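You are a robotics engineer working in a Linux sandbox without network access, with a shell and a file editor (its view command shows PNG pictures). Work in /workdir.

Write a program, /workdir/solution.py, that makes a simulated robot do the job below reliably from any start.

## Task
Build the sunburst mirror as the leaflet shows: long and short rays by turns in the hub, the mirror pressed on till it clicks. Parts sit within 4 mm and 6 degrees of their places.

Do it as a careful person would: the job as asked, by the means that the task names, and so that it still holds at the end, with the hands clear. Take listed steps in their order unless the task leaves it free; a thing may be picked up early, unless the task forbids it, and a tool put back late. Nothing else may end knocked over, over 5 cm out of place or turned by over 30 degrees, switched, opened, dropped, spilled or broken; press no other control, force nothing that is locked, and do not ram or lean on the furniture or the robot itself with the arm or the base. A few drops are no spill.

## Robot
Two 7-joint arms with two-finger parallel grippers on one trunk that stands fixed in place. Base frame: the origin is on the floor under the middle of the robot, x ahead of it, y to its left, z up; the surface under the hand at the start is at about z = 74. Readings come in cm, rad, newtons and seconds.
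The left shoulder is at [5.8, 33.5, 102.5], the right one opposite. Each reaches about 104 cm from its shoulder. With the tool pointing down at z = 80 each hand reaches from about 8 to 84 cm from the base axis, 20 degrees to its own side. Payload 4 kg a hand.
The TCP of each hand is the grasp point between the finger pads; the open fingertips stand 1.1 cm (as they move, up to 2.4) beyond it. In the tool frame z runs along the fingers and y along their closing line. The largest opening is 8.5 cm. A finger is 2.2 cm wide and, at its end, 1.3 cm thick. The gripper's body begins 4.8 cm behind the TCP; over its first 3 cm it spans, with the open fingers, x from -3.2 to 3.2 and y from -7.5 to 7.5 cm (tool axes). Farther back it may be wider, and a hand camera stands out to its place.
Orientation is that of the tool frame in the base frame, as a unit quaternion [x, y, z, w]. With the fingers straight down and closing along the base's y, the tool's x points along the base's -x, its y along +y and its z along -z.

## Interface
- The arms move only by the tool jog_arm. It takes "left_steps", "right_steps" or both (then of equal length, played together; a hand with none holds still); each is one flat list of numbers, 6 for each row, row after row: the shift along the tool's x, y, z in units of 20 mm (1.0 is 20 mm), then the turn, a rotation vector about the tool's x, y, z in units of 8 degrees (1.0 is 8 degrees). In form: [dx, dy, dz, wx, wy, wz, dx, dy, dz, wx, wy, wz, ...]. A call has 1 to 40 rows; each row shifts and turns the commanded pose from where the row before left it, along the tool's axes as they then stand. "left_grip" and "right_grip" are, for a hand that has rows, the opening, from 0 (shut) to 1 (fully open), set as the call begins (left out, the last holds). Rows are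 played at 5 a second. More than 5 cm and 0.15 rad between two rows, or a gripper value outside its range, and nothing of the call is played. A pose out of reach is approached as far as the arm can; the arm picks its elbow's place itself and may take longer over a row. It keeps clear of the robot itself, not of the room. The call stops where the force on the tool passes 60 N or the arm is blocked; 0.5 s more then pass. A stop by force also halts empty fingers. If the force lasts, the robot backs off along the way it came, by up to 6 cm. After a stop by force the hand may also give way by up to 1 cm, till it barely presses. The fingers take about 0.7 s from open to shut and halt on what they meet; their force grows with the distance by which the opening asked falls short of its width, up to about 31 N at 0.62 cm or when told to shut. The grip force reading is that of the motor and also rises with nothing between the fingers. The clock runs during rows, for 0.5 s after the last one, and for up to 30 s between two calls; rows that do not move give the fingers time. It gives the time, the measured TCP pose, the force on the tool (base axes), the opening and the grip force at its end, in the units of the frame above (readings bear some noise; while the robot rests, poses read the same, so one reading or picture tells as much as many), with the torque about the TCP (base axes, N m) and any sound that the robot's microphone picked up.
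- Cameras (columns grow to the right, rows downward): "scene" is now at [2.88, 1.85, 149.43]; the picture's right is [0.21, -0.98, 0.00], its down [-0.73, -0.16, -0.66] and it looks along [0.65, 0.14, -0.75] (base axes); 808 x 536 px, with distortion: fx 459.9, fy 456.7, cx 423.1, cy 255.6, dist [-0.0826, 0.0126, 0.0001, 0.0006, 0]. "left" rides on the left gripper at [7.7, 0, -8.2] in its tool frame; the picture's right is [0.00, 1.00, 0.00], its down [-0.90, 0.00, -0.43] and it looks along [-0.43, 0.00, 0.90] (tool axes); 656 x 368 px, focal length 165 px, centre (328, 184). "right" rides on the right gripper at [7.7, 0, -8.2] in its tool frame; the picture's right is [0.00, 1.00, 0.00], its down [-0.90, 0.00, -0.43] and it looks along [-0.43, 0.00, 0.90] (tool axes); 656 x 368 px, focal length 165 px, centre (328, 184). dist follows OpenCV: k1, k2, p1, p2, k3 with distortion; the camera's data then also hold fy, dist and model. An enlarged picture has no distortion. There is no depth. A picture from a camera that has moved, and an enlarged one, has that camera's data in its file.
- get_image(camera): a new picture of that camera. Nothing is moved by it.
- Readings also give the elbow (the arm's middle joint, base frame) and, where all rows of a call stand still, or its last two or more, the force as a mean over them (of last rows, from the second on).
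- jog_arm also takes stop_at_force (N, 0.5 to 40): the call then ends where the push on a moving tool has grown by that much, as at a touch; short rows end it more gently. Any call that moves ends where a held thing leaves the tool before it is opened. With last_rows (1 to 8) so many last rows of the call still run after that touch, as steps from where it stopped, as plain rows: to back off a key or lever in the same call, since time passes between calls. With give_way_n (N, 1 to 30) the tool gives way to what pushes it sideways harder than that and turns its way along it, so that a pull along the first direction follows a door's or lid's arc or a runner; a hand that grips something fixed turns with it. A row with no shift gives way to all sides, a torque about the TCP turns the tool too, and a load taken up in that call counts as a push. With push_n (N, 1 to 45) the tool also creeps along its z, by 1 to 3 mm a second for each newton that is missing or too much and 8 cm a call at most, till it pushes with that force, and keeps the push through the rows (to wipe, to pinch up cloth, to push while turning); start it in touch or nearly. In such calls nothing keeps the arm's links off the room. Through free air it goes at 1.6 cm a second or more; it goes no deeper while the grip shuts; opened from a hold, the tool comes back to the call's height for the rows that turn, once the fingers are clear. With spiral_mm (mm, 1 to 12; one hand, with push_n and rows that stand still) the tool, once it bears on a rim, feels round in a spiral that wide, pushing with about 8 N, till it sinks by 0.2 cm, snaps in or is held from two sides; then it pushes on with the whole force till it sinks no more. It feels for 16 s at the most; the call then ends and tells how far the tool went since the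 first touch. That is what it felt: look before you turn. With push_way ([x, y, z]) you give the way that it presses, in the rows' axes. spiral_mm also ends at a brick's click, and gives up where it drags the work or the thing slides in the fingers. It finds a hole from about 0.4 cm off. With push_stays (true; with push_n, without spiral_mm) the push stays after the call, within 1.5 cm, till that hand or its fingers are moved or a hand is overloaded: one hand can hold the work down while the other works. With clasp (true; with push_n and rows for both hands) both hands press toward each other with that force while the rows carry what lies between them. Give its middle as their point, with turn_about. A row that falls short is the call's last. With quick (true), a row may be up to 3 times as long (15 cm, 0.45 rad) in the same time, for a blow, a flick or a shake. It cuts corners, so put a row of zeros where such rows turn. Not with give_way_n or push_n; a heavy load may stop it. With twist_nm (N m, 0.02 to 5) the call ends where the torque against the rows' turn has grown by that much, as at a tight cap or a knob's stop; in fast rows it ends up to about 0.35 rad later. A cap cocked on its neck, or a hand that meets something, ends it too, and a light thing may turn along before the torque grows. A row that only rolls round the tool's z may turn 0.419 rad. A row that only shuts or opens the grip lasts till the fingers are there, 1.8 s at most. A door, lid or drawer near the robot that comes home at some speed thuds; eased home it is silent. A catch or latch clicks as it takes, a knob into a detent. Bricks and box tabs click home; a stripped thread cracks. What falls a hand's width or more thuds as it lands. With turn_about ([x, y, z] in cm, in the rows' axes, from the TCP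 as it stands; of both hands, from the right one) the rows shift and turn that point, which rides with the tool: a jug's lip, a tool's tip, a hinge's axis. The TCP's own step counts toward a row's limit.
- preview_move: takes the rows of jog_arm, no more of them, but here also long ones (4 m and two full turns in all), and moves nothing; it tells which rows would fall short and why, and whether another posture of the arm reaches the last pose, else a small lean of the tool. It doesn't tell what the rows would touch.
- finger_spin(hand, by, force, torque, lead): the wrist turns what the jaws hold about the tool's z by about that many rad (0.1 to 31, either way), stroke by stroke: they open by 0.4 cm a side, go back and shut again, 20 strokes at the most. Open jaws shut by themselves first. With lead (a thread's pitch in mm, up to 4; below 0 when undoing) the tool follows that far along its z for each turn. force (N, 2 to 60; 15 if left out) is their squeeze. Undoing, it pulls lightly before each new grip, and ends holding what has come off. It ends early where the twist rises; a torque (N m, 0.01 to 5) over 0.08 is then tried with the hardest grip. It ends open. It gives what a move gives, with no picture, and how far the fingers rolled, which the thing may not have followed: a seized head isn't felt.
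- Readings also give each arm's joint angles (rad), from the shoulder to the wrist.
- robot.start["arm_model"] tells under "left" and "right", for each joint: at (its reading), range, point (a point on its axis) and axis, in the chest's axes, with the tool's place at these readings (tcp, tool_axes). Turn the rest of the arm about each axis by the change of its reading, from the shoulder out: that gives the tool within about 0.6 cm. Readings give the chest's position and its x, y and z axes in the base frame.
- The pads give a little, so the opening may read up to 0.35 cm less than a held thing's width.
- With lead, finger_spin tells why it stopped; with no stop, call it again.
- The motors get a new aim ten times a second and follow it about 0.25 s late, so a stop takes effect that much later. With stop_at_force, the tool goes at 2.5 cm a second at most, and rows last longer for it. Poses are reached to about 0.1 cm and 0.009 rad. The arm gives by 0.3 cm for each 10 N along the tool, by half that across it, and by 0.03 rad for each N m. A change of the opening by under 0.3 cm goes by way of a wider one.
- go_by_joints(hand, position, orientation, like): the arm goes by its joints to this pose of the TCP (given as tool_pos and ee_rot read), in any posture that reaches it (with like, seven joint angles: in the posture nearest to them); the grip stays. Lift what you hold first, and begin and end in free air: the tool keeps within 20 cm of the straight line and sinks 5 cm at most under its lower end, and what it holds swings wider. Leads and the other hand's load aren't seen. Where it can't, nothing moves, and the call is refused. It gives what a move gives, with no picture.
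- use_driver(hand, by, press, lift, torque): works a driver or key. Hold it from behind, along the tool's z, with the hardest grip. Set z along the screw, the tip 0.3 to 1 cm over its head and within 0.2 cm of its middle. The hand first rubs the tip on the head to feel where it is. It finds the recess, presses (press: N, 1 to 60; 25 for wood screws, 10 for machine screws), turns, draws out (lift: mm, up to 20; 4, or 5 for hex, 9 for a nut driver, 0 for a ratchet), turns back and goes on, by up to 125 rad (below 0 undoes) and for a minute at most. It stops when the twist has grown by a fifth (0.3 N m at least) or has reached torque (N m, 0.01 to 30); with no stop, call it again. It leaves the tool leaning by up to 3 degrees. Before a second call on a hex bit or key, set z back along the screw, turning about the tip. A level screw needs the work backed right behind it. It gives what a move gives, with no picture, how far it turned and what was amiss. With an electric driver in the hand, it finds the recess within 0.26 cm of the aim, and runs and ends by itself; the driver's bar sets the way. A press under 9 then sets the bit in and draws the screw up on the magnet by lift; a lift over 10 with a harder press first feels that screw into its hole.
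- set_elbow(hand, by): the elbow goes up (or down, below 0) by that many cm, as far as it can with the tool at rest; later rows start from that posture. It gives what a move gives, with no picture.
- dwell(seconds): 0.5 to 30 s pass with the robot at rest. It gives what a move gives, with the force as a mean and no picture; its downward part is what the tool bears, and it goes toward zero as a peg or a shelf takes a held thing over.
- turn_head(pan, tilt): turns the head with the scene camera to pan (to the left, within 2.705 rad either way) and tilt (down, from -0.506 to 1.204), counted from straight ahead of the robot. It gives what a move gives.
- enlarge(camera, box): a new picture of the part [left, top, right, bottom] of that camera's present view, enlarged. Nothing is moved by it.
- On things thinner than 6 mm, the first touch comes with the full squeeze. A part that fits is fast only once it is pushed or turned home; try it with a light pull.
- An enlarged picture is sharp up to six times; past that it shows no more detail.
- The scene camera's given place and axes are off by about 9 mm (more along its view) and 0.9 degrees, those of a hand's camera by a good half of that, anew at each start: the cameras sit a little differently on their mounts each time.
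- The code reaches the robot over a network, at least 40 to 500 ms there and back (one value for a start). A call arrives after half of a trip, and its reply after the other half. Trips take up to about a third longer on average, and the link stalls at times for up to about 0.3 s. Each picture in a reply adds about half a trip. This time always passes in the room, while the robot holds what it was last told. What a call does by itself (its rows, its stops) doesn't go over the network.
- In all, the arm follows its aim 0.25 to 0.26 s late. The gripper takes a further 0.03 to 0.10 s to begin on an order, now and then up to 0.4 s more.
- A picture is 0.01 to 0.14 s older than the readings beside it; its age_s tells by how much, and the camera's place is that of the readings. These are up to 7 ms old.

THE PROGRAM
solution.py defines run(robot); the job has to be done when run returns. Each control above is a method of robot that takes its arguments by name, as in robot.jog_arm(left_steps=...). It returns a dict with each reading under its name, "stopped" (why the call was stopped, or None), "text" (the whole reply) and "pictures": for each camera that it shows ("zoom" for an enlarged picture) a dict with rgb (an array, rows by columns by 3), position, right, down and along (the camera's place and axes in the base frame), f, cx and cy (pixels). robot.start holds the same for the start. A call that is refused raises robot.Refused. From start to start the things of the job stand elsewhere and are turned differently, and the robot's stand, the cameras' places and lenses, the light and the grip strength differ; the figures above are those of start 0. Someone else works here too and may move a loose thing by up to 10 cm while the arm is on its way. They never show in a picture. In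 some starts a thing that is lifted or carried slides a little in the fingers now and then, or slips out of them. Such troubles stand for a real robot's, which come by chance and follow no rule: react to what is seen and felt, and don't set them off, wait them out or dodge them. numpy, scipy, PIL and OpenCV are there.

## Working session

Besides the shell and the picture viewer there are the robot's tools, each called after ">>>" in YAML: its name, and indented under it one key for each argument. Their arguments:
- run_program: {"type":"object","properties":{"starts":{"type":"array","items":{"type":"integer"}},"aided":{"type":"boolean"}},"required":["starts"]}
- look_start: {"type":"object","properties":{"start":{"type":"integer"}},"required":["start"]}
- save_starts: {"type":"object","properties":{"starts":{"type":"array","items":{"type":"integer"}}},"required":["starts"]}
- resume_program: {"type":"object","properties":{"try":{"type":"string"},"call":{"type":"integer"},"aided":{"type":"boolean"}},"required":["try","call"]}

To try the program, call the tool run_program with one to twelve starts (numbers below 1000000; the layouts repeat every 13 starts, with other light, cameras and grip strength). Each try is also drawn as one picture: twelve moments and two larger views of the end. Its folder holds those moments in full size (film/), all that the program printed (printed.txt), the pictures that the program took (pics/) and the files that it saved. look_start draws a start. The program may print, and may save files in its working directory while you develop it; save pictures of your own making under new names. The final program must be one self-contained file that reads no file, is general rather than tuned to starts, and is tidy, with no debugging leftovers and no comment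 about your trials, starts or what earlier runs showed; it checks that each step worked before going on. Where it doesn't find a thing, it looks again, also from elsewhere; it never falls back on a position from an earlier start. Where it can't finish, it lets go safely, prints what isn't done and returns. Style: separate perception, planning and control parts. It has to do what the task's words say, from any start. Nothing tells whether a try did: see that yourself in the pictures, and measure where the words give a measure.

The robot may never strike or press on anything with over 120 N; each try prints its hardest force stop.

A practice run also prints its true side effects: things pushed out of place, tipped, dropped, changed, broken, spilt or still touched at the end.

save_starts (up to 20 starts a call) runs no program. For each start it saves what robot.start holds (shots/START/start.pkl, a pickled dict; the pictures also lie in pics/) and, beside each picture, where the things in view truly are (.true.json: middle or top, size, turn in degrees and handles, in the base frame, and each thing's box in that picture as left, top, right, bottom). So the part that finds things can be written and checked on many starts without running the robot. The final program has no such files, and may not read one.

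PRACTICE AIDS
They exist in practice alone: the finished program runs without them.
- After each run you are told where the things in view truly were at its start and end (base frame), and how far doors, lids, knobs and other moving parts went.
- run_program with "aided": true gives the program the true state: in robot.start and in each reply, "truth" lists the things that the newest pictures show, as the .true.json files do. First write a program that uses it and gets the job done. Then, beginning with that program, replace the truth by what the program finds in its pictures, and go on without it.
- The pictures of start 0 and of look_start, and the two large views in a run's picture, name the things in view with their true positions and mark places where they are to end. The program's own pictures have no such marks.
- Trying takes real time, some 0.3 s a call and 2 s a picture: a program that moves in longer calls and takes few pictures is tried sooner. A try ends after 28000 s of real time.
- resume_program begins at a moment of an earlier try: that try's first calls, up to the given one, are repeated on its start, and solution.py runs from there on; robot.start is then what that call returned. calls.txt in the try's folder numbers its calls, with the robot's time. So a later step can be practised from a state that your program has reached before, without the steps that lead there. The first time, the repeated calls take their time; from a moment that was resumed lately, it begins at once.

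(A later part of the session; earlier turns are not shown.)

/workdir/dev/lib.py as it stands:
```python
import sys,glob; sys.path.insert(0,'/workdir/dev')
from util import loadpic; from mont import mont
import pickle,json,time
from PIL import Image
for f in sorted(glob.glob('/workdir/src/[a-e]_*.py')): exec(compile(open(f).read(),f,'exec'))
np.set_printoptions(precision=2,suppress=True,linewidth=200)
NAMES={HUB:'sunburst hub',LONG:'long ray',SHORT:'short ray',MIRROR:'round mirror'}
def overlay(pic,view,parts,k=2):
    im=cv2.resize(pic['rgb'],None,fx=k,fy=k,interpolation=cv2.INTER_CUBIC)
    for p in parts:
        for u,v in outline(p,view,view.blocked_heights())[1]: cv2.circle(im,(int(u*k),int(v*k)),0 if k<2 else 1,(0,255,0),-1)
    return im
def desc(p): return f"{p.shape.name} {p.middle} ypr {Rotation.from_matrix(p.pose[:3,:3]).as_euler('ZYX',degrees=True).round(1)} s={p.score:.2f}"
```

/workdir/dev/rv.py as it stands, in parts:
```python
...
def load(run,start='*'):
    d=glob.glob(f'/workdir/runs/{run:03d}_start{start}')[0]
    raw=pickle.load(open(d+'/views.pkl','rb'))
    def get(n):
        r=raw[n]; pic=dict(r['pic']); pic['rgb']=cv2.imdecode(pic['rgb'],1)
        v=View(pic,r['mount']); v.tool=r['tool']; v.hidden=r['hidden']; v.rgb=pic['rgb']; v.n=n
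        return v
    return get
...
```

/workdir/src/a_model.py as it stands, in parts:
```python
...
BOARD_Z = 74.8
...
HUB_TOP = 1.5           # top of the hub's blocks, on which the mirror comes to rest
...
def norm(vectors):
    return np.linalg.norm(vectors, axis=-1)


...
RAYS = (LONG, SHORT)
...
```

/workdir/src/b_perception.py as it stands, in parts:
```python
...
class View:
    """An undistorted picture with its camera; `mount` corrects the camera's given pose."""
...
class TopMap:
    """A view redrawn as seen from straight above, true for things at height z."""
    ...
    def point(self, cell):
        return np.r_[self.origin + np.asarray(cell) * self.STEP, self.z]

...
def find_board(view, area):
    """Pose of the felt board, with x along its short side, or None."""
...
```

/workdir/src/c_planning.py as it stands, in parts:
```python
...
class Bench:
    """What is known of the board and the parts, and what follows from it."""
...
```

View /tmp/o.png

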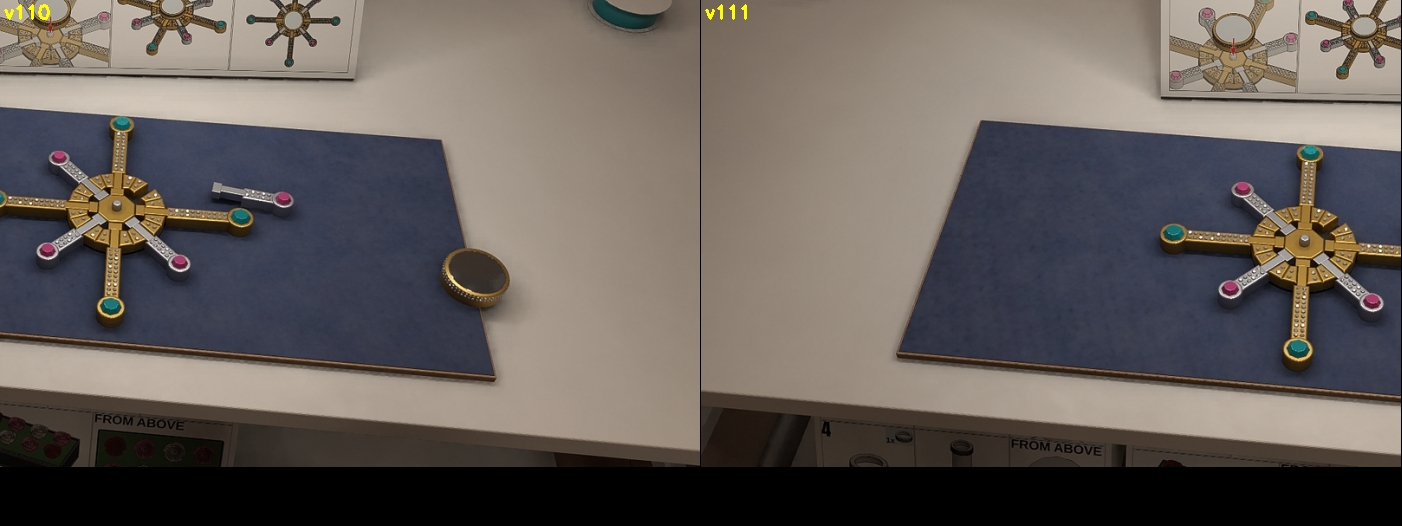

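```bash
cd /workdir; sed -n 260,530p src/c_planning.py; cat dev/t_plan.py
```

```text
        return footprints(part for part in self.parts if part is not but)[:, 2].max(initial=BOARD_Z + TALLEST)

    def slot_of(self, part):
        return round((yaw_of(part.pose) - yaw_of(self.hub.pose)) / SLOT_ANGLE) % 8

    def place_for(self, part):
        """The place on the hub that is nearest to a part as it is turned."""
        if part.shape is MIRROR:
            return level_pose(*self.hub.pose[:2, 3], self.hub.pose[2, 3] + HUB_TOP, yaw_of(part.pose))
        return seat_pose(self.hub.pose, self.slot_of(part))

    def misfit(self, part):
        """Distance and angle between a part and its place."""
        place = self.place_for(part)
        return (norm(part.middle - transform(place, part.shape.middle)),
                norm(turn_of(inverse(place) @ part.pose)))

    def seated(self):
        return [part for part in self.parts if part.seated]

    def loose(self):
        return [part for part in self.parts if part.shape is not HUB and not part.seated]

    def note_seated(self, part):
        part.seated = True
        self.placed[part.shape] = sum(other.seated for other in self.of_kind(part.shape))

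    def recount(self):
        """Knows seated parts again that were lost from sight or have moved with the hub."""
        for shape, count in self.placed.items() if self.hub else ():
            parts = sorted(self.of_kind(shape), key=lambda part: (not part.seated, self.misfit(part)))
            for part in parts[:count]:
                distance, angle = self.misfit(part)
                part.seated = part.seated or distance < 0.8 and angle < 10 * DEG

    def moving_with(self, part):
        return [part] + (self.seated() if part.shape is HUB else [])

    def move(self, part, pose):
        """Notes a part's new pose; what is seated in the hub goes along with it."""
        change = pose @ inverse(part.pose)
        for moved in self.moving_with(part):
            moved.pose = change @ moved.pose

    def crowding(self, poses, opening, width, ignore):
        """Cost of the hand's nearness to other things at each pose; infinite where it touches."""
        points = np.einsum("nij,mj->nmi", poses[:, :3, :3], hand_points(opening, width)) + poses[:, None, :3, 3]
        discs = footprints(part for part in self.parts if part not in ignore)
        discs = discs[norm(discs[:, None, :2] - poses[:, :2, 3]).min(1) < discs[:, 3] + 12]
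        gaps = np.maximum(norm(points[..., None, :2] - discs[:, :2]) - discs[:, 3], points[..., 2:] - discs[:, 2])
        gap = gaps.min((1, 2), initial=9)
        height = (points[..., 2] - self.ground(points)).min(1)
        # The leaflet leans back from somewhere behind the board.
        behind = transform(inverse(self.board), points)[..., 0] - BOARD_HALF[0] - 0.45 * (points[..., 2] - TABLE_Z)
        cost = 3 * ramp(gap, 0.6, 0.1) ** 2 + ramp(behind.max(1), 0, 1)
        return np.where((gap > 0.1) & (height > 0.05), cost, np.inf)

    def hand_costs(self, side, poses, grasps, ignore):
        """Cost of having the hand at each pose, opened for the matching grasp."""
        costs = strain(side, poses)
        sizes = np.array([(grasp.opening, grasp.width) for grasp in grasps])
        for size in np.unique(sizes, axis=0):
            chosen = np.isfinite(costs) & (sizes == size).all(1)
            if chosen.any():
                costs[chosen] += self.crowding(poses[chosen], *size, ignore)
        return costs

    def ways_to_take(self, side, part, grasps):
        """The grasps that the hand can use on a part, each with its cost."""
        costs = self.hand_costs(side, part.pose @ np.array([grasp.approach for grasp in grasps]), grasps,
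                                self.moving_with(part))
        return [(grasp, cost + grasp.cost + 2 * self.misses[side, grasp])
                for grasp, cost in zip(grasps, costs) if np.isfinite(cost)]

    def blockers(self, shape, goal, but=None):
        """The loose parts that lie where a part of this shape is to go."""
        lane = Part(shape, goal).footprint()
        return [part for part in self.loose() if part is not but and spacing(lane, part.footprint()) < 0.4]


def seat_pose(hub_pose, slot):
    return hub_pose @ level_pose(0, 0, 0, slot * SLOT_ANGLE) @ make_pose((SEAT_RADIUS, 0, 0))


def cheapest(transfers):
    return min((transfer for transfer in transfers if transfer and np.isfinite(transfer.cost)),
               key=lambda transfer: transfer.cost, default=None)


def seating_grasps(shape, plain=False):
    return [grasp for grasp in GRASPS[shape] if grasp.seats and (grasp.plain or not plain)]


def slot_kinds(bench, hub_poses):
    """For each hub pose: the cost of filling its open slots, and whether the odd ones are for long rays."""
    seated = {bench.slot_of(part): part.shape for part in bench.seated() if part.shape in RAYS}
    costs = np.zeros((2, len(hub_poses)))
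    for slot, shape in itertools.product(range(8), RAYS):
        odd = (slot + (shape is SHORT)) % 2
        if slot in seated:
            costs[odd] += 0 if seated[slot] is shape else 1000
            continue
        seats = seat_pose(hub_poses, slot)
        reach = np.min([strain(side, seats @ grasp.hold) + grasp.cost
                        for side in SIDES for grasp in seating_grasps(shape, plain=True)], 0)
        # A ray stays in its slot only while its weight rests on the board.
        bearing_point = seats[:, :3, 3] + seats[:, :3, 0] * 1.42 * shape.radius
        costs[odd] += np.where(bench.on_board(bearing_point) > 0, np.minimum(reach, NO_WAY), NO_WAY)
    return costs.min(0), costs.argmin(0)


def open_places(bench, shape):
    """The poses that a part of this kind can still be seated at."""
    hub = bench.hub.pose
    if shape is MIRROR:
        return [level_pose(*hub[:2, 3], hub[2, 3] + HUB_TOP, yaw) for yaw in np.arange(0, 360, 20) * DEG]
    first = (slot_kinds(bench, hub[None])[1][0] + (shape is SHORT)) % 2
    taken = [bench.slot_of(part) for part in bench.seated() if part.shape in RAYS]
    return [seat_pose(hub, slot) for slot in range(first, 8, 2) if slot not in taken]


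def next_kind(bench):
    """The kind of part that the leaflet has next, or None when all are seated."""
    seated = [part.shape for part in bench.seated()]
    return next((shape for shape in (LONG, SHORT, MIRROR) if seated.count(shape) < KIT[shape]), None)


def seating_costs(bench, side, part, grasps, goals):
    """Cost of seating a part at each goal (rows) from each grasp (columns)."""
    holds = np.array([grasp.hold for grasp in grasps])
    return np.array([bench.hand_costs(side, goal @ holds, grasps, [part]) for goal in goals])


def plan_seating(bench, side, part, goals):
    """The best way to take a part straight to one of the goals."""
    goals = [goal for goal in goals if not bench.blockers(part.shape, goal, but=part)]
    ways = bench.ways_to_take(side, part, seating_grasps(part.shape))
    if not goals or not ways:
        return None
    grasps, costs = zip(*ways)
    costs = seating_costs(bench, side, part, grasps, goals) + costs
    row, column = np.unravel_index(costs.argmin(), costs.shape)
    return Transfer(side, part, grasps[column], goals[row], costs.min(), seat=True)


def free_spots(bench, part, keep_out=NOWHERE):
    """Poses on the board where a part leaves the fingers room all round, with their costs."""
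    x, y, yaw = np.mgrid[-13:13.1:2, -32:32.1:2, 0:360:30].reshape(3, -1)
    spots = np.tile(np.eye(4), (len(x), 1, 1))
    spots[:, :3, :3] = Rotation.from_rotvec(np.outer(yaw * DEG, UP)).as_matrix()
    spots[:, :2, 3] = np.c_[x, y]
    spots = bench.board @ spots @ make_pose(-part.shape.middle * [1, 1, 0])
    along, radius, _ = part.shape.discs.T
    centres = spots[:, None, :3, 3] + spots[:, None, :3, 0] * along[:, None]
    discs = np.dstack([centres, np.broadcast_to(radius, centres.shape[:2])])
    gap = spacing(discs, footprints(other for other in bench.parts if other is not part))
    free = (gap > 2.7) & (spacing(discs, keep_out) > 0) & ((bench.on_board(centres) - radius).min(1) > 0.3)
    costs = 3 + ramp(gap, 4, 2.7) + 0.04 * norm(centres.mean(1) - part.middle) + ramp(x, 0, 10)
    return spots[free], costs[free]


def plan_set_aside(bench, side, part, keep_out=NOWHERE, worst_onward=np.inf):
    """The best way to lay a part on a free spot from which either hand can seat it."""
    spots, costs = free_spots(bench, part, keep_out)
    ways = sorted(bench.ways_to_take(side, part, GRASPS[part.shape]), key=lambda way: way[1])[:60]
    if not len(spots) or not ways:
        return None
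    onward = np.full(len(spots), worst_onward)
    grasps, goals = seating_grasps(part.shape, plain=True), open_places(bench, part.shape)
    goals = [goal for goal in goals if not bench.blockers(part.shape, goal, but=part)]
    for seater in SIDES if goals else ():
        for grasp, cost in zip(grasps, seating_costs(bench, seater, part, grasps, goals).min(0)):
            if np.isfinite(cost):
                onward = np.minimum(onward, strain(seater, spots @ grasp.approach) + grasp.cost + cost)
    costs = np.array([strain(side, spots @ grasp.hold) + cost for grasp, cost in ways]) + costs + onward
    row, column = np.unravel_index(costs.argmin(), costs.shape)
    return Transfer(side, part, ways[row][0], spots[column], costs.min())


def pitch_of(pose):
    return np.arcsin(pose[2, 0])


def can_seat(bench, side, part, grasp, pose):
    """Whether the hand can bring its load to this tool pose without touching anything else."""
    crowding = bench.crowding(shifted(pose, 0.4 * UP)[None], grasp.opening, grasp.width, [part])[0]
    return (reachable(side, pose) and np.isfinite(crowding)
            and PITCHES[0] - 5 * DEG < pitch_of(pose) < PITCHES[-1] + 8 * DEG)


def level_hold(hold):
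    """A hold as near to this one as lets the hand put its load down: not pitched too steeply."""
    pitch = pitch_of(hold)
    return hold @ make_pose(turn=(0, np.clip(pitch, PITCHES[0], PITCHES[-1]) - pitch, 0))


def plan_put_down(bench, side, part, hold):
    """A free spot for a part that the hand already holds, or None."""
    spots, costs = free_spots(bench, part)
    costs = costs + strain(side, spots @ level_hold(hold))
    return spots[costs.argmin()] if np.isfinite(costs).any() else None


def star_zone(hub_pose):
    return np.array([[*hub_pose[:3, 3], SEAT_RADIUS + 2 * LONG.radius + 0.7]])


def better_hub_pose(bench):
    """Where to slide the hub so that all slots can be filled, and the parts that are in the way."""
    hub = bench.hub
    poses = np.array([level_pose(*hub.pose[:2, 3] + [x, y], BOARD_Z, yaw_of(hub.pose) + turn * DEG)
                      for x, y, turn in itertools.product(np.arange(-14, 15, 2), np.arange(-8, 9, 2), (0, -15, 15))])
    costs = (slot_kinds(bench, poses)[0] + 0.7 * norm(poses[:, :2, 3] - hub.pose[:2, 3])
             + 4 * ramp(bench.on_board(poses[:, :3, 3]), 11.5, 9.5))
    choices = []
    for index in np.argsort(costs)[:30]:
        step = inverse(hub.pose) @ poses[index]
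        moves = [hub.pose @ make_pose(share * step[:3, 3], share * turn_of(step)) @ inverse(hub.pose)
                 for share in np.linspace(0.2, 1, 5)]
        swept = footprints(Part(part.shape, move @ part.pose) for move in moves for part in bench.moving_with(hub))
        in_way = [part for part in bench.loose() if spacing(part.footprint(), swept) < 0.3]
        choices.append((costs[index] + 8 * len(in_way), poses[index], in_way))
    return min(choices, key=lambda choice: choice[0])[1:]


def plan_hub_slide(bench, side, goal):
    return cheapest(Transfer(side, bench.hub, grasp, goal, cost + strain(side, goal @ grasp.hold))
                    for grasp, cost in bench.ways_to_take(side, bench.hub, GRASPS[HUB]))


def calibration_target(bench, side):
    """The hub if the hand can get round it, else the nearest ray that lies well on the board."""
    def effort(part):
        return norm((part.middle - SHOULDERS[side])[:2]) - 20 * (part.shape is HUB) + 4 * bench.misses[side, part.shape]

    flat = [part for part in bench.parts if part.shape is not MIRROR and tilt_of(part.pose) < 3 * DEG
            and bench.on_board(part.footprint()[:, :3]).min() > 0.5 + 3 * (part.shape is HUB)]
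    return min(flat, key=effort, default=None)


def next_transfer(bench, sides=tuple(SIDES), only=None):
    """The next thing to move, or None; `sides` and `only` narrow the hands and the part."""
    def best(plan, parts, *details):
        return cheapest(plan(bench, side, part, *details) for side in sides for part in parts
                        if only in (None, part))

    shape, zone = next_kind(bench), star_zone(bench.hub.pose)
    if shape is None:
        return None
    if shape in RAYS and slot_kinds(bench, bench.hub.pose[None])[0][0] >= NO_WAY:
        goal, in_way = better_hub_pose(bench)
        if in_way:
            return best(plan_set_aside, in_way, np.vstack([zone, star_zone(goal)]), 15.0)
        return cheapest(plan_hub_slide(bench, side, goal) for side in sides if only in (None, bench.hub))
    parts = [part for part in bench.loose() if part.shape is shape]
    goals = open_places(bench, shape)
    in_way = [part for part in bench.loose()
              if any(part in bench.blockers(shape, goal) for goal in goals)
              or any(other is not part and spacing(part.footprint(), other.footprint()) < 2.5 for other in parts)]
    transfer = best(plan_seating, parts, goals)
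    if transfer is None or transfer.cost > 9:
        transfer = cheapest([transfer, best(plan_set_aside, parts)])
    return transfer or best(plan_set_aside, in_way, zone, 15.0) or best(plan_set_aside, in_way + parts, NOWHERE, 15.0)
exec(open('/workdir/dev/lib.py').read())
BOARDS={}
def layout(s):
    if s==3:
        T=pickle.load(open('runs/005_start3/shots.pkl','rb'))[0]['truth']
        T=json.load(open(glob.glob('shots/3/pics/*scene*.true.json')[0])); T=T if isinstance(T,list) else T.get('things',T)
    else: T=pickle.load(open(f'runs/006_start{s}/shots.pkl','rb'))[0]['truth']
    b=[t for t in T if 'board' in t['name']]
    if not b:
        for f in glob.glob(f'shots/{s}/pics/*.true.json'):
            J=json.load(open(f)); J=J if isinstance(J,list) else J.get('things',J); b+=[t for t in J if 'board' in t['name']]
    b=b[0] if b else dict(centre=[69.5,{3:7.,12:-.5}.get(s,np.mean([t['centre'][1] for t in T])-2)],yaw=-90); B=Bench(level_pose(*b['centre'][:2],74.8,wrap(b['yaw']*DEG+np.pi/2,np.pi)))
    for t in T:
        for sh,n in NAMES.items():
            if t['name']==n: B.parts.append(place(B,sh,t['centre'],t['yaw']*DEG))
    return B
def place(B,sh,c,yaw):
    u=np.array([np.cos(yaw),np.sin(yaw),0]); c=np.array([c[0],c[1],0.]); rise=0; z=float(B.ground(c))
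    if sh in RAYS:
        com=c+u*0.2*sh.radius; zh,zb=B.ground(c+u*(sh.radius-1.2)),B.ground(c-u*(sh.radius-1)); z=float(B.ground(com))
        if z==74 and zb>74: rise=0.17; z=74.85
        if z==74 and zh>74: rise=-0.17; z=74.65
    return Part(sh,level_pose(c[0],c[1],z,yaw)@make_pose(turn=(0,rise,0))@make_pose(-sh.middle*[1,1,0]))
def sim(B,verbose=False):
    out=[];t0=time.time()
    for n in range(30):
        t=next_transfer(B)
        if t is None: break
        t2=next_transfer(B,[t.side],t.part)
        pitch=lambda P:np.arccos(-P[2,2])/DEG
        out.append(f"{t.side[0]}{t.part.shape.name[0].upper()}{'' if t.seat else '*'}{t.cost:.0f}{'' if t2 and abs(t2.cost-t.cost)<1e-6 else '?'}")
        D=t.goal@inverse(t.part.pose)
        for p in B.moving_with(t.part): p.pose=D@p.pose
    return ('OK  ' if next_kind(B) is None else 'FAIL')+f' {time.time()-t0:.0f}s '+' '.join(out)
if __name__=='__main__':
    for s in range(3,13): print(s,sim(layout(s)),flush=True)
```

```bash
cd /workdir; cat > dev/t_blob.py <<'E'
exec(open('/workdir/dev/lib.py').read())
for s in (0,1,2,4,5,6,7,8,9,10,11,12):
    S=pickle.load(open(f'runs/006_start{s}/shots.pkl','rb')); T=S[0]['truth']
    v=View(S[0]['pic'],np.eye(4)); b=find_board(v,((42,-52),(98,68))); B=Bench(b)
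    out=[]
    for x in S[1:]:
        v=View(x['pic'],np.eye(4)); top=TopMap(v,B.area,BOARD_Z+HUB_TOP)
        for sh in RAYS:
            mask=cv2.morphologyEx(top.gems[sh].astype(np.uint8), cv2.MORPH_CLOSE, np.ones((5, 5), np.uint8))
            for c in cv2.findContours(mask, cv2.RETR_EXTERNAL, cv2.CHAIN_APPROX_NONE)[0]:
                a=cv2.contourArea(cv2.convexHull(c))*top.STEP**2; (cx,cy),r=cv2.minEnclosingCircle(c); p=top.point((cx,cy))
                real=min([norm(np.array(t['centre'][:2])-p[:2]) for t in T if t['name']==NAMES[sh]]+[99])<sh.radius+2
                if 0.2<a<6: out.append((real,sh.name[0],round(a,2),round(r*top.STEP,2),tuple(p[:2].round().astype(int).tolist())))
    print(s,'REAL',sorted([o[1:4] for o in out if o[0]],key=lambda o:o[2])[:4],'\n    FALSE',sorted([o[1:] for o in out if not o[0]],key=lambda o:-o[2])[:5])
E
python3 dev/t_blob.py
```

```text
0 REAL [('s', 1.47, 0.76), ('s', 1.8, 0.89), ('s', 1.94, 0.92), ('l', 2.11, 0.92)] 
    FALSE [('l', 0.53, 0.52, (100, 7)), ('l', 0.53, 0.52, (100, 7)), ('l', 0.4, 0.5, (101, 4)), ('l', 0.37, 0.5, (101, -6)), ('s', 0.41, 0.48, (101, 17))]
1 REAL [('s', 0.34, 0.53), ('s', 0.68, 0.59), ('s', 1.27, 0.7), ('l', 1.48, 0.81)] 
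    FALSE [('l', 0.5, 0.52, (96, 7)), ('l', 0.52, 0.52, (101, 19)), ('l', 0.38, 0.5, (97, 3)), ('l', 0.48, 0.48, (96, 6)), ('s', 0.37, 0.46, (96, 16))]
2 REAL [('l', 0.45, 0.64), ('s', 1.54, 0.79), ('l', 2.0, 0.83), ('s', 1.76, 0.89)] 
    FALSE [('s', 0.29, 0.57, (102, 6)), ('l', 0.48, 0.52, (103, -14)), ('l', 0.39, 0.5, (99, -6)), ('l', 0.33, 0.48, (104, -28)), ('l', 0.34, 0.46, (104, -18))]
4 REAL [('s', 1.3, 0.69), ('s', 1.28, 0.71), ('s', 1.66, 0.84), ('l', 2.06, 0.87)] 
    FALSE [('l', 0.44, 0.56, (100, 8)), ('l', 0.52, 0.52, (99, 12)), ('l', 0.43, 0.52, (100, 8)), ('l', 0.55, 0.52, (99, 12)), ('s', 0.36, 0.5, (100, 35))]
5 REAL [('s', 1.54, 0.76), ('s', 1.52, 0.77), ('l', 1.81, 0.82), ('s', 1.68, 0.83)] 
    FALSE [('s', 0.38, 0.5, (93, 8)), ('s', 0.4, 0.48, (100, 6)), ('s', 0.45, 0.48, (100, 6)), ('l', 0.38, 0.46, (92, 12)), ('s', 0.35, 0.46, (98, 18))]
6 REAL [('s', 1.44, 0.73), ('s', 1.71, 0.84), ('l', 2.12, 0.9), ('s', 1.84, 0.91)] 
    FALSE [('l', 0.61, 0.56, (100, 18)), ('l', 0.61, 0.56, (100, 18)), ('l', 0.53, 0.52, (95, 6)), ('s', 0.41, 0.52, (95, 16)), ('s', 0.46, 0.51, (100, 8))]
7 REAL [('s', 1.34, 0.72), ('s', 1.41, 0.76), ('l', 1.79, 0.8), ('s', 1.67, 0.82)] 
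    FALSE [('s', 0.45, 0.48, (98, 14)), ('s', 0.44, 0.48, (98, 14)), ('l', 0.45, 0.46, (97, 1)), ('s', 0.38, 0.46, (95, 5)), ('s', 0.42, 0.46, (102, 2))]
8 REAL [('s', 1.47, 0.73), ('s', 1.59, 0.78), ('s', 1.62, 0.79), ('s', 1.66, 0.83)] 
    FALSE [('s', 0.45, 0.59, (99, 40)), ('l', 0.52, 0.53, (92, 17)), ('l', 0.54, 0.53, (98, 29)), ('l', 0.52, 0.52, (92, 17)), ('l', 0.38, 0.5, (93, 14))]
9 REAL [('s', 1.46, 0.72), ('l', 1.95, 0.87), ('s', 1.85, 0.92), ('l', 2.15, 0.93)] 
    FALSE [('s', 0.33, 0.63, (96, 14)), ('s', 0.68, 0.62, (102, 18)), ('s', 0.6, 0.59, (98, 8)), ('s', 0.62, 0.59, (98, 8)), ('s', 0.33, 0.57, (96, 14))]
10 REAL [('s', 1.57, 0.79), ('s', 1.71, 0.85), ('l', 2.02, 0.87), ('s', 1.72, 0.88)] 
    FALSE [('l', 0.52, 0.52, (98, -8)), ('l', 0.36, 0.48, (99, -21)), ('l', 0.28, 0.46, (99, -11)), ('s', 0.37, 0.46, (95, -4)), ('l', 0.36, 0.45, (93, 0))]
11 REAL [('s', 1.63, 0.79), ('s', 1.7, 0.81), ('s', 1.76, 0.83), ('s', 1.68, 0.83)] 
    FALSE [('l', 2.54, 1.04, (87, 30)), ('l', 0.62, 0.57, (102, 8)), ('l', 0.47, 0.52, (98, 16)), ('l', 0.48, 0.52, (102, -5)), ('s', 0.22, 0.52, (102, 28))]
12 REAL [('s', 1.73, 0.87), ('s', 1.75, 0.87), ('l', 2.01, 0.87), ('l', 2.19, 0.9)] 
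    FALSE [('l', 0.5, 0.52, (102, -11)), ('s', 0.5, 0.52, (102, 2)), ('l', 0.35, 0.5, (103, -15)), ('s', 0.3, 0.5, (99, 9)), ('l', 0.3, 0.48, (104, -25))]
```

```bash
cd /workdir; cat src/d_control.py; cat dev/hooks.py; cat dev/ed.py dev/build.sh
```

```text
# ======================================================================================
# Control
# ======================================================================================

ROW_SHIFT, ROW_TURN, MAX_ROWS = 2.0, 8 * DEG, 40
STILL = [0.0] * 6
CAMERA_IN_TOOL = make_pose((7.7, 0, -8.15), (0, -25.5 * DEG, 0)) @ level_pose(0, 0, 0, np.pi / 2)
SCATTER = 0.045         # of the tool about its commanded pose


class Setback(Exception):
    """A step did not go as planned; the bench has to be looked at again."""


class Link:
    """Passes calls on to the robot and listens in every reply for the mirror's click."""

    def __init__(self, robot):
        self.robot = robot
        self.start = robot.start
        self.clicked = False

    def call(self, name, **arguments):
        try:
            reply = getattr(self.robot, name)(**arguments)
        except self.robot.Refused as refusal:
            raise Setback(f"{name} was refused ({refusal})") from refusal
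        self.clicked |= any(line.startswith("heard") and ("snap" in line or "click" in line)
                            for line in reply["text"].splitlines())
        return reply


class Camera:
    """Takes enlarged pictures and keeps the correction of its mount."""

    def __init__(self, link, name):
        self.link, self.name = link, name
        self.mount = np.eye(4)
        picture = link.start["pictures"][name]
        self.first_pose = camera_pose(picture)
        self.focal, self.centre = picture["f"], np.array([picture["cx"], picture["cy"]])
        self.size = np.array(picture["rgb"].shape[1::-1])

    def view_of(self, points, given):
        """A view of these points from the camera at its given pose."""
        local = transform(inverse(given @ self.mount), points)
        pixels = self.centre + self.focal * local[:, :2] / np.maximum(local[:, 2:], 1)
        low = np.clip(pixels.min(0), 0, self.size - 40)
        high = np.clip(pixels.max(0), low + 40, self.size)
        reply = self.link.call("enlarge", camera=self.name, box=[int(edge) for edge in (*low, *high)])
        return View(reply["pictures"]["zoom"], self.mount)


class Head:
    """The head with the scene camera."""

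    def __init__(self, link):
        self.link = link
        self.camera = Camera(link, "scene")
        self.pose = self.camera.first_pose

    def face(self, point):
        x, y, z = point - self.pose[:3, 3]
        pan, tilt = np.arctan2(y, x), min(np.arctan2(-z, np.hypot(x, y)), 1.2)
        self.link.call("turn_head", pan=float(pan), tilt=float(tilt))
        self.pose = camera_pose(self.link.call("get_image", camera="scene")["pictures"]["scene"])

    def look(self, area):
        (x0, y0), (x1, y1) = area
        return self.camera.view_of([(x, y, BOARD_Z) for x in (x0, x1) for y in (y0, y1)], self.pose)


class Arm:
    """One arm with its hand and camera."""

    def __init__(self, link, side):
        self.link, self.side = link, side
        self.camera = Camera(link, side)
        self.reply = link.start
        self.aim = self.measured        # estimate of the commanded pose
        self.doubt = 1.0                # variance of that estimate
        self.load = None                # the part in the hand
        self.grasp = None               # the way it was taken
        self.hold = None                # the tool's pose in that part's frame

    def reading(self, name):
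        return self.reply[f"{self.side}_{name}"]

    @property
    def measured(self):
        return make_pose(self.reading("tool_pos"), Rotation.from_quat(self.reading("ee_rot")).as_rotvec())

    @property
    def opening(self):
        return self.reading("gripper_width")

    @property
    def points(self):
        """Points of the hand and its load, in the tool frame."""
        points = hand_points(self.opening, self.opening)
        if self.load:
            points = np.vstack([points, transform(inverse(self.hold), np.vstack(self.load.shape.solids))])
        return points

    def jog(self, rows, opening=None, **options):
        options[f"{self.side}_steps"] = [float(number) for row in rows for number in row]
        if opening is not None:
            options[f"{self.side}_grip"] = float(np.clip(opening / FULL_OPENING, 0, 1))
        self.reply = self.link.call("jog_arm", **options)

    def follow(self, waypoints, stride=4.0, **options):
        """Moves through the waypoints in straight lines; returns whether the last was reached."""
        rows = []
        for waypoint in waypoints:
            step = inverse(self.aim) @ waypoint
            shift, turn = step[:3, 3], turn_of(step)
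            count = int(np.ceil(max(norm(shift) / stride, norm(turn) / 0.14) - 1e-4))
            for done in range(count):
                turned = Rotation.from_rotvec(-turn * done / count)
                rows.append([*turned.apply(shift) / count / ROW_SHIFT, *turn / count / ROW_TURN])
            self.aim = waypoint.copy()
        self.doubt += 0.01 ** 2 + (0.003 * norm(self.aim[:3, 3] - self.measured[:3, 3])) ** 2
        rows += [STILL, STILL]
        for first in range(0, len(rows), MAX_ROWS):
            self.jog(rows[first:first + MAX_ROWS], **options)
            if self.reply["stopped"]:
                break
        arrived = self.settle()
        if self.load and self.opening < self.grasp.width - 0.45:
            name, self.load = self.load.shape.name, None
            raise Setback(f"the {name} slipped out of the {self.side} hand")
        return arrived and not self.reply["stopped"]

    def settle(self):
        """Takes over the measured pose as far as it departs from the aim; true if it hardly does."""
        drift = self.measured[:3, 3] - self.aim[:3, 3]
        twist = norm(turn_of(inverse(self.aim) @ self.measured))
        if twist > 0.025 or norm(drift[:2]) > 0.3:
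            self.aim, self.doubt = self.measured, 1.0
        elif self.reply["stopped"] or abs(drift[2]) > 0.25:
            self.aim = shifted(self.aim, UP * drift)
        return norm(drift) < 0.45 and twist < 0.035

    def move(self, goal, **options):
        if not self.follow([goal], **options):
            raise Setback(f"the {self.side} arm was held up")

    def travel(self, goal, floor):
        """Goes to a pose over everything that is lower than `floor`."""
        for _ in range(3):
            spin = -SIDES[self.side] * self.reading("joint angles")[6]
            if self.follow(path(self.side, spin, self.aim, goal, floor, self.points)):
                return
            if norm(self.reading("force")) > 10:
                break
        raise Setback(f"the {self.side} arm did not get through")

    def lower(self, goal, force=4.0, stride=0.2):
        """Feels its way down to a pose; returns how far above it the hand stopped."""
        self.follow([goal], stride, stop_at_force=force)
        return self.aim[2, 3] - goal[2, 3]

    def rise(self, height):
        self.follow([within_reach(self.side, shifted(self.aim, UP * height))], stride=0.7)

    def grip(self, opening):
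        self.jog([STILL], opening)
        self.jog([STILL] * 2)

    def let_go(self):
        self.load = None
        self.grip(self.grasp.opening)
        self.rise(3)

    def park(self, floor):
        """Goes out of the way, and there into its usual posture."""
        goal = park_pose(self.side)
        joints = elbow_up_joints(self.side, goal)
        if self.aim[2, 3] < 100 and norm(self.aim[:3, 3] - goal[:3, 3]) > 3:
            self.travel(goal, floor)
        if np.abs(self.reading("joint angles") - joints).max() > 0.6:
            self.reply = self.link.call(
                "go_by_joints", hand=self.side, position=goal[:3, 3].tolist(), like=joints.tolist(),
                orientation=Rotation.from_matrix(goal[:3, :3]).as_quat().tolist())
            self.aim, self.doubt = self.measured, 1.0
        if norm(self.aim[:3, 3] - goal[:3, 3]) > 3:
            self.travel(goal, floor)

    def look(self, points):
        """A view of these points from the hand's camera, which also tells where the tool is."""
        view = self.camera.view_of(points, self.aim @ CAMERA_IN_TOOL)
        view.tool = view.given @ inverse(CAMERA_IN_TOOL)
        view.hidden = [transform(view.tool, piece) for piece in hand_pieces(self.opening)]
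        error = inverse(self.aim) @ view.tool
        gain = self.doubt / (self.doubt + SCATTER ** 2)
        self.aim = self.aim @ make_pose(gain * error[:3, 3], max(gain, 0.5) * turn_of(error))
        self.doubt *= 1 - gain
        return view


# ---------------- development logger ----------------
import pickle as _pk, time as _tm, functools as _ft, traceback as _tb
np.set_printoptions(precision=2,suppress=True,linewidth=200)
_LOG=open('log.txt','w'); _T=[0.0]; _VIEWS=[]; _JOB=[None]
def _log(*a): print(f'{_T[0]:6.1f}',*a,file=_LOG,flush=True)
def _d(p): return f"{p.shape.name[:5]} {p.middle} {Rotation.from_matrix(p.pose[:3,:3]).as_euler('ZYX',degrees=True).round(0)} {p.score:.2f}"
def _hook(owner,name,after=None,before=None):
    f=owner[name] if isinstance(owner,dict) else getattr(owner,name)
    @_ft.wraps(f)
    def g(*a,**k):
        if before: before(*a,**k)
        r=f(*a,**k)
        if after: after(r,*a,**k)
        return r
    owner.__setitem__(name,g) if isinstance(owner,dict) else setattr(owner,name,g)
def _call(r,s,name,**o):
    _T[0]=r.get('time_s',_T[0])
    ex=[l[:130] for l in r['text'].split('\n') if (name=='jog_arm' or l.startswith('heard')) and not l.startswith(('left','right','chest','head','time')) and 'changed by as much' not in l]
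    side='left' if 'left_steps' in o else 'right'
    if ex or name=='jog_arm' and norm(r[side+'_force'])>5 and 'stop_at_force' not in o or name=='go_by_joints': _log('   !',name,side,ex,r.get(side+'_force'))
_hook(Link,'call',_call)
def _settle(s):
    d=s.measured[:3,3]-s.aim[:3,3]; t=norm(turn_of(inverse(s.aim)@s.measured))
    if (norm(d)>0.3 or t>0.025) and not s.reply['stopped']: _log('   drift',s.side,d,round(t,3),'at',s.aim[:3,3],np.array(posture(s.side,s.aim)),s.reading('joint angles'))
_hook(Arm,'settle',before=_settle)
_hook(Arm,'lower',lambda r,s,goal,*a,**k:_log(f'  lower {r:.2f}',a,'stop' if s.reply['stopped'] else ''))
_vi=View.__init__
def _vinit(s,pic,mount):
    _vi(s,pic,mount); s.n=len(_VIEWS); _VIEWS.append(s); s.pic={k:v for k,v in pic.items()}
View.__init__=_vinit
def _trim(*a,**k):
    for v in _VIEWS[:-8]: v.colour=None if v.n>30 else v.colour
_hook(Job,'step',before=_trim)
def _tr(t): return None if t is None else f"{t.side} {_d(t.part)} -> {'seat' if t.seat else 'aside'} {transform(t.goal,t.part.shape.middle)} {yaw_of(t.goal)/DEG:.0f} cost {t.cost:.1f} grasp {t.grasp.approach[:3,3]} x{t.grasp.approach[:3,0]} roll {t.grasp.approach[2,1]:.2f}"
_hook(Job,'perform',before=lambda s,t:_log('PLAN v%d'%len(_VIEWS),_tr(t)))
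_hook(Job,'approach',lambda r,s,a,t:_log(' then',_tr(r) if r is None or r.grasp is not t.grasp or r.seat!=t.seat else 'same '+_d(r.part)))
_hook(Job,'take',lambda r,s,a,t:_log('  took v%d'%(len(_VIEWS)-1),a.opening,_d(t.part),'off',(inverse(t.grasp.hold)@a.hold)[:3,3]))
def _fh(r,e,v):
    E=inverse(e.pose)@r.pose; big=norm(r.middle-e.middle)>0.1 or norm(turn_of(E))>2*DEG
    _log(f"  held v{v.n} {r.score:.2f}",('SLID ' if big else '')+f'{E[:3,3]} {turn_of(E)/DEG}')
_hook(globals(),'follow_held',_fh)
_hook(Job,'measure_place',lambda r,s,a:_log('  hover',(inverse(r)@a.load.pose)[:3,3],'hub',s.bench.hub.middle[:2],f'{yaw_of(s.bench.hub.pose)/DEG:.1f}'))
def _wl(r,s,a,*p):
    if s.bench.hub and __import__('sys')._getframe(2).f_code.co_name=='seat': E=inverse(s.bench.place_for(a.load))@a.load.pose; _log('  bottom',E[:3,3],turn_of(E)/DEG)
_hook(Job,'watch_load',_wl)
_hook(Job,'inspect',lambda r,s,a:_log(' inspect v%d'%(len(_VIEWS)-1),s.bench.hub and [f"{p.shape.name[0].upper() if p.seated else p.shape.name[0]} {s.bench.misfit(p)[0]:.2f} {s.bench.misfit(p)[1]/DEG:.0f} {p.score:.2f}" for p in s.bench.parts if p.shape is not HUB and s.bench.misfit(p)[0]<2]))
_hook(globals(),'calibrate_hand',lambda r,vs,ss:_log('CAL',_d(r),vs[0].mount[:3,3],turn_of(vs[0].mount)/DEG))
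_hook(globals(),'calibrate_scene',lambda r,v,s,p:_log('SCENE',len(s),len(p),r is not None and (r[:3,3],turn_of(r)/DEG)))
_rv=review
def review(parts,views,*a,**k):
    old={p:p.middle for p in parts}; _rv(parts,views,*a,**k)
    ch=[('-'+_d(p)) for p in old if p not in parts]+[('+'+_d(p)) for p in parts if p not in old]+[f'~{_d(p)} by {p.middle-old[p]}' for p in parts if p in old and norm(p.middle-old[p])>0.45]
    if ch and (old or _JOB[0].aligned): _log('  review',[v.n for v in views],'; '.join(ch))
_hook(Job,'search',before=lambda s:_log('SEARCH',{k.name:n for k,n in s.bench.missing.items()}))
_hook(Job,'recover',before=lambda s:_log('SETBACK',_tb.format_exc().strip().split('\n')[-1][-100:]))
_hook(Job,'__init__',lambda r,s,robot:_JOB.__setitem__(0,s))
_run=run
def run(robot):
    if 'scene' not in robot.start.get('pictures',{}) or 'left' not in robot.start['pictures']:
        robot.start['pictures']={c:robot.get_image(camera=c)['pictures'][c] for c in ('left','right','scene')}
    t0=_tm.process_time()
    try: _run(robot)
    finally:
        _log('END cpu',round(_tm.process_time()-t0),'views',len(_VIEWS))
        _pk.dump([dict(pic={**v.pic,'rgb':cv2.imencode('.png',v.pic['rgb'])[1]},mount=v.mount,tool=v.tool,hidden=v.hidden) for v in _VIEWS],open('views.pkl','wb'))
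class F:
    def __init__(s,n):
        import glob; s.p=glob.glob(f'/workdir/src/{n}_*.py')[0] if len(n)==1 else n; s.t=open(s.p).read()
    def sub(s,old,new,n=1):
        assert s.t.count(old)==n or (n==0 and s.t.count(old)),(old,s.t.count(old)); s.t=s.t.replace(old,new); return s
    def between(s,start,end,new):
        i=s.t.index(start); j=s.t.index(end,i); s.t=s.t[:i]+new+s.t[j:]; return s
    def __enter__(s): return s
    def __exit__(s,*e):
        if not e[0]: open(s.p,'w').write(s.t)
#!/bin/sh
cd /workdir; cat src/[a-e]_*.py > solution.py; [ "$1" = final ] || cat dev/hooks.py >> solution.py
mkdir -p /tmp/chk && cp solution.py /tmp/chk/ && cd /tmp/chk && python3 -c "import solution" && wc -l solution.py
```

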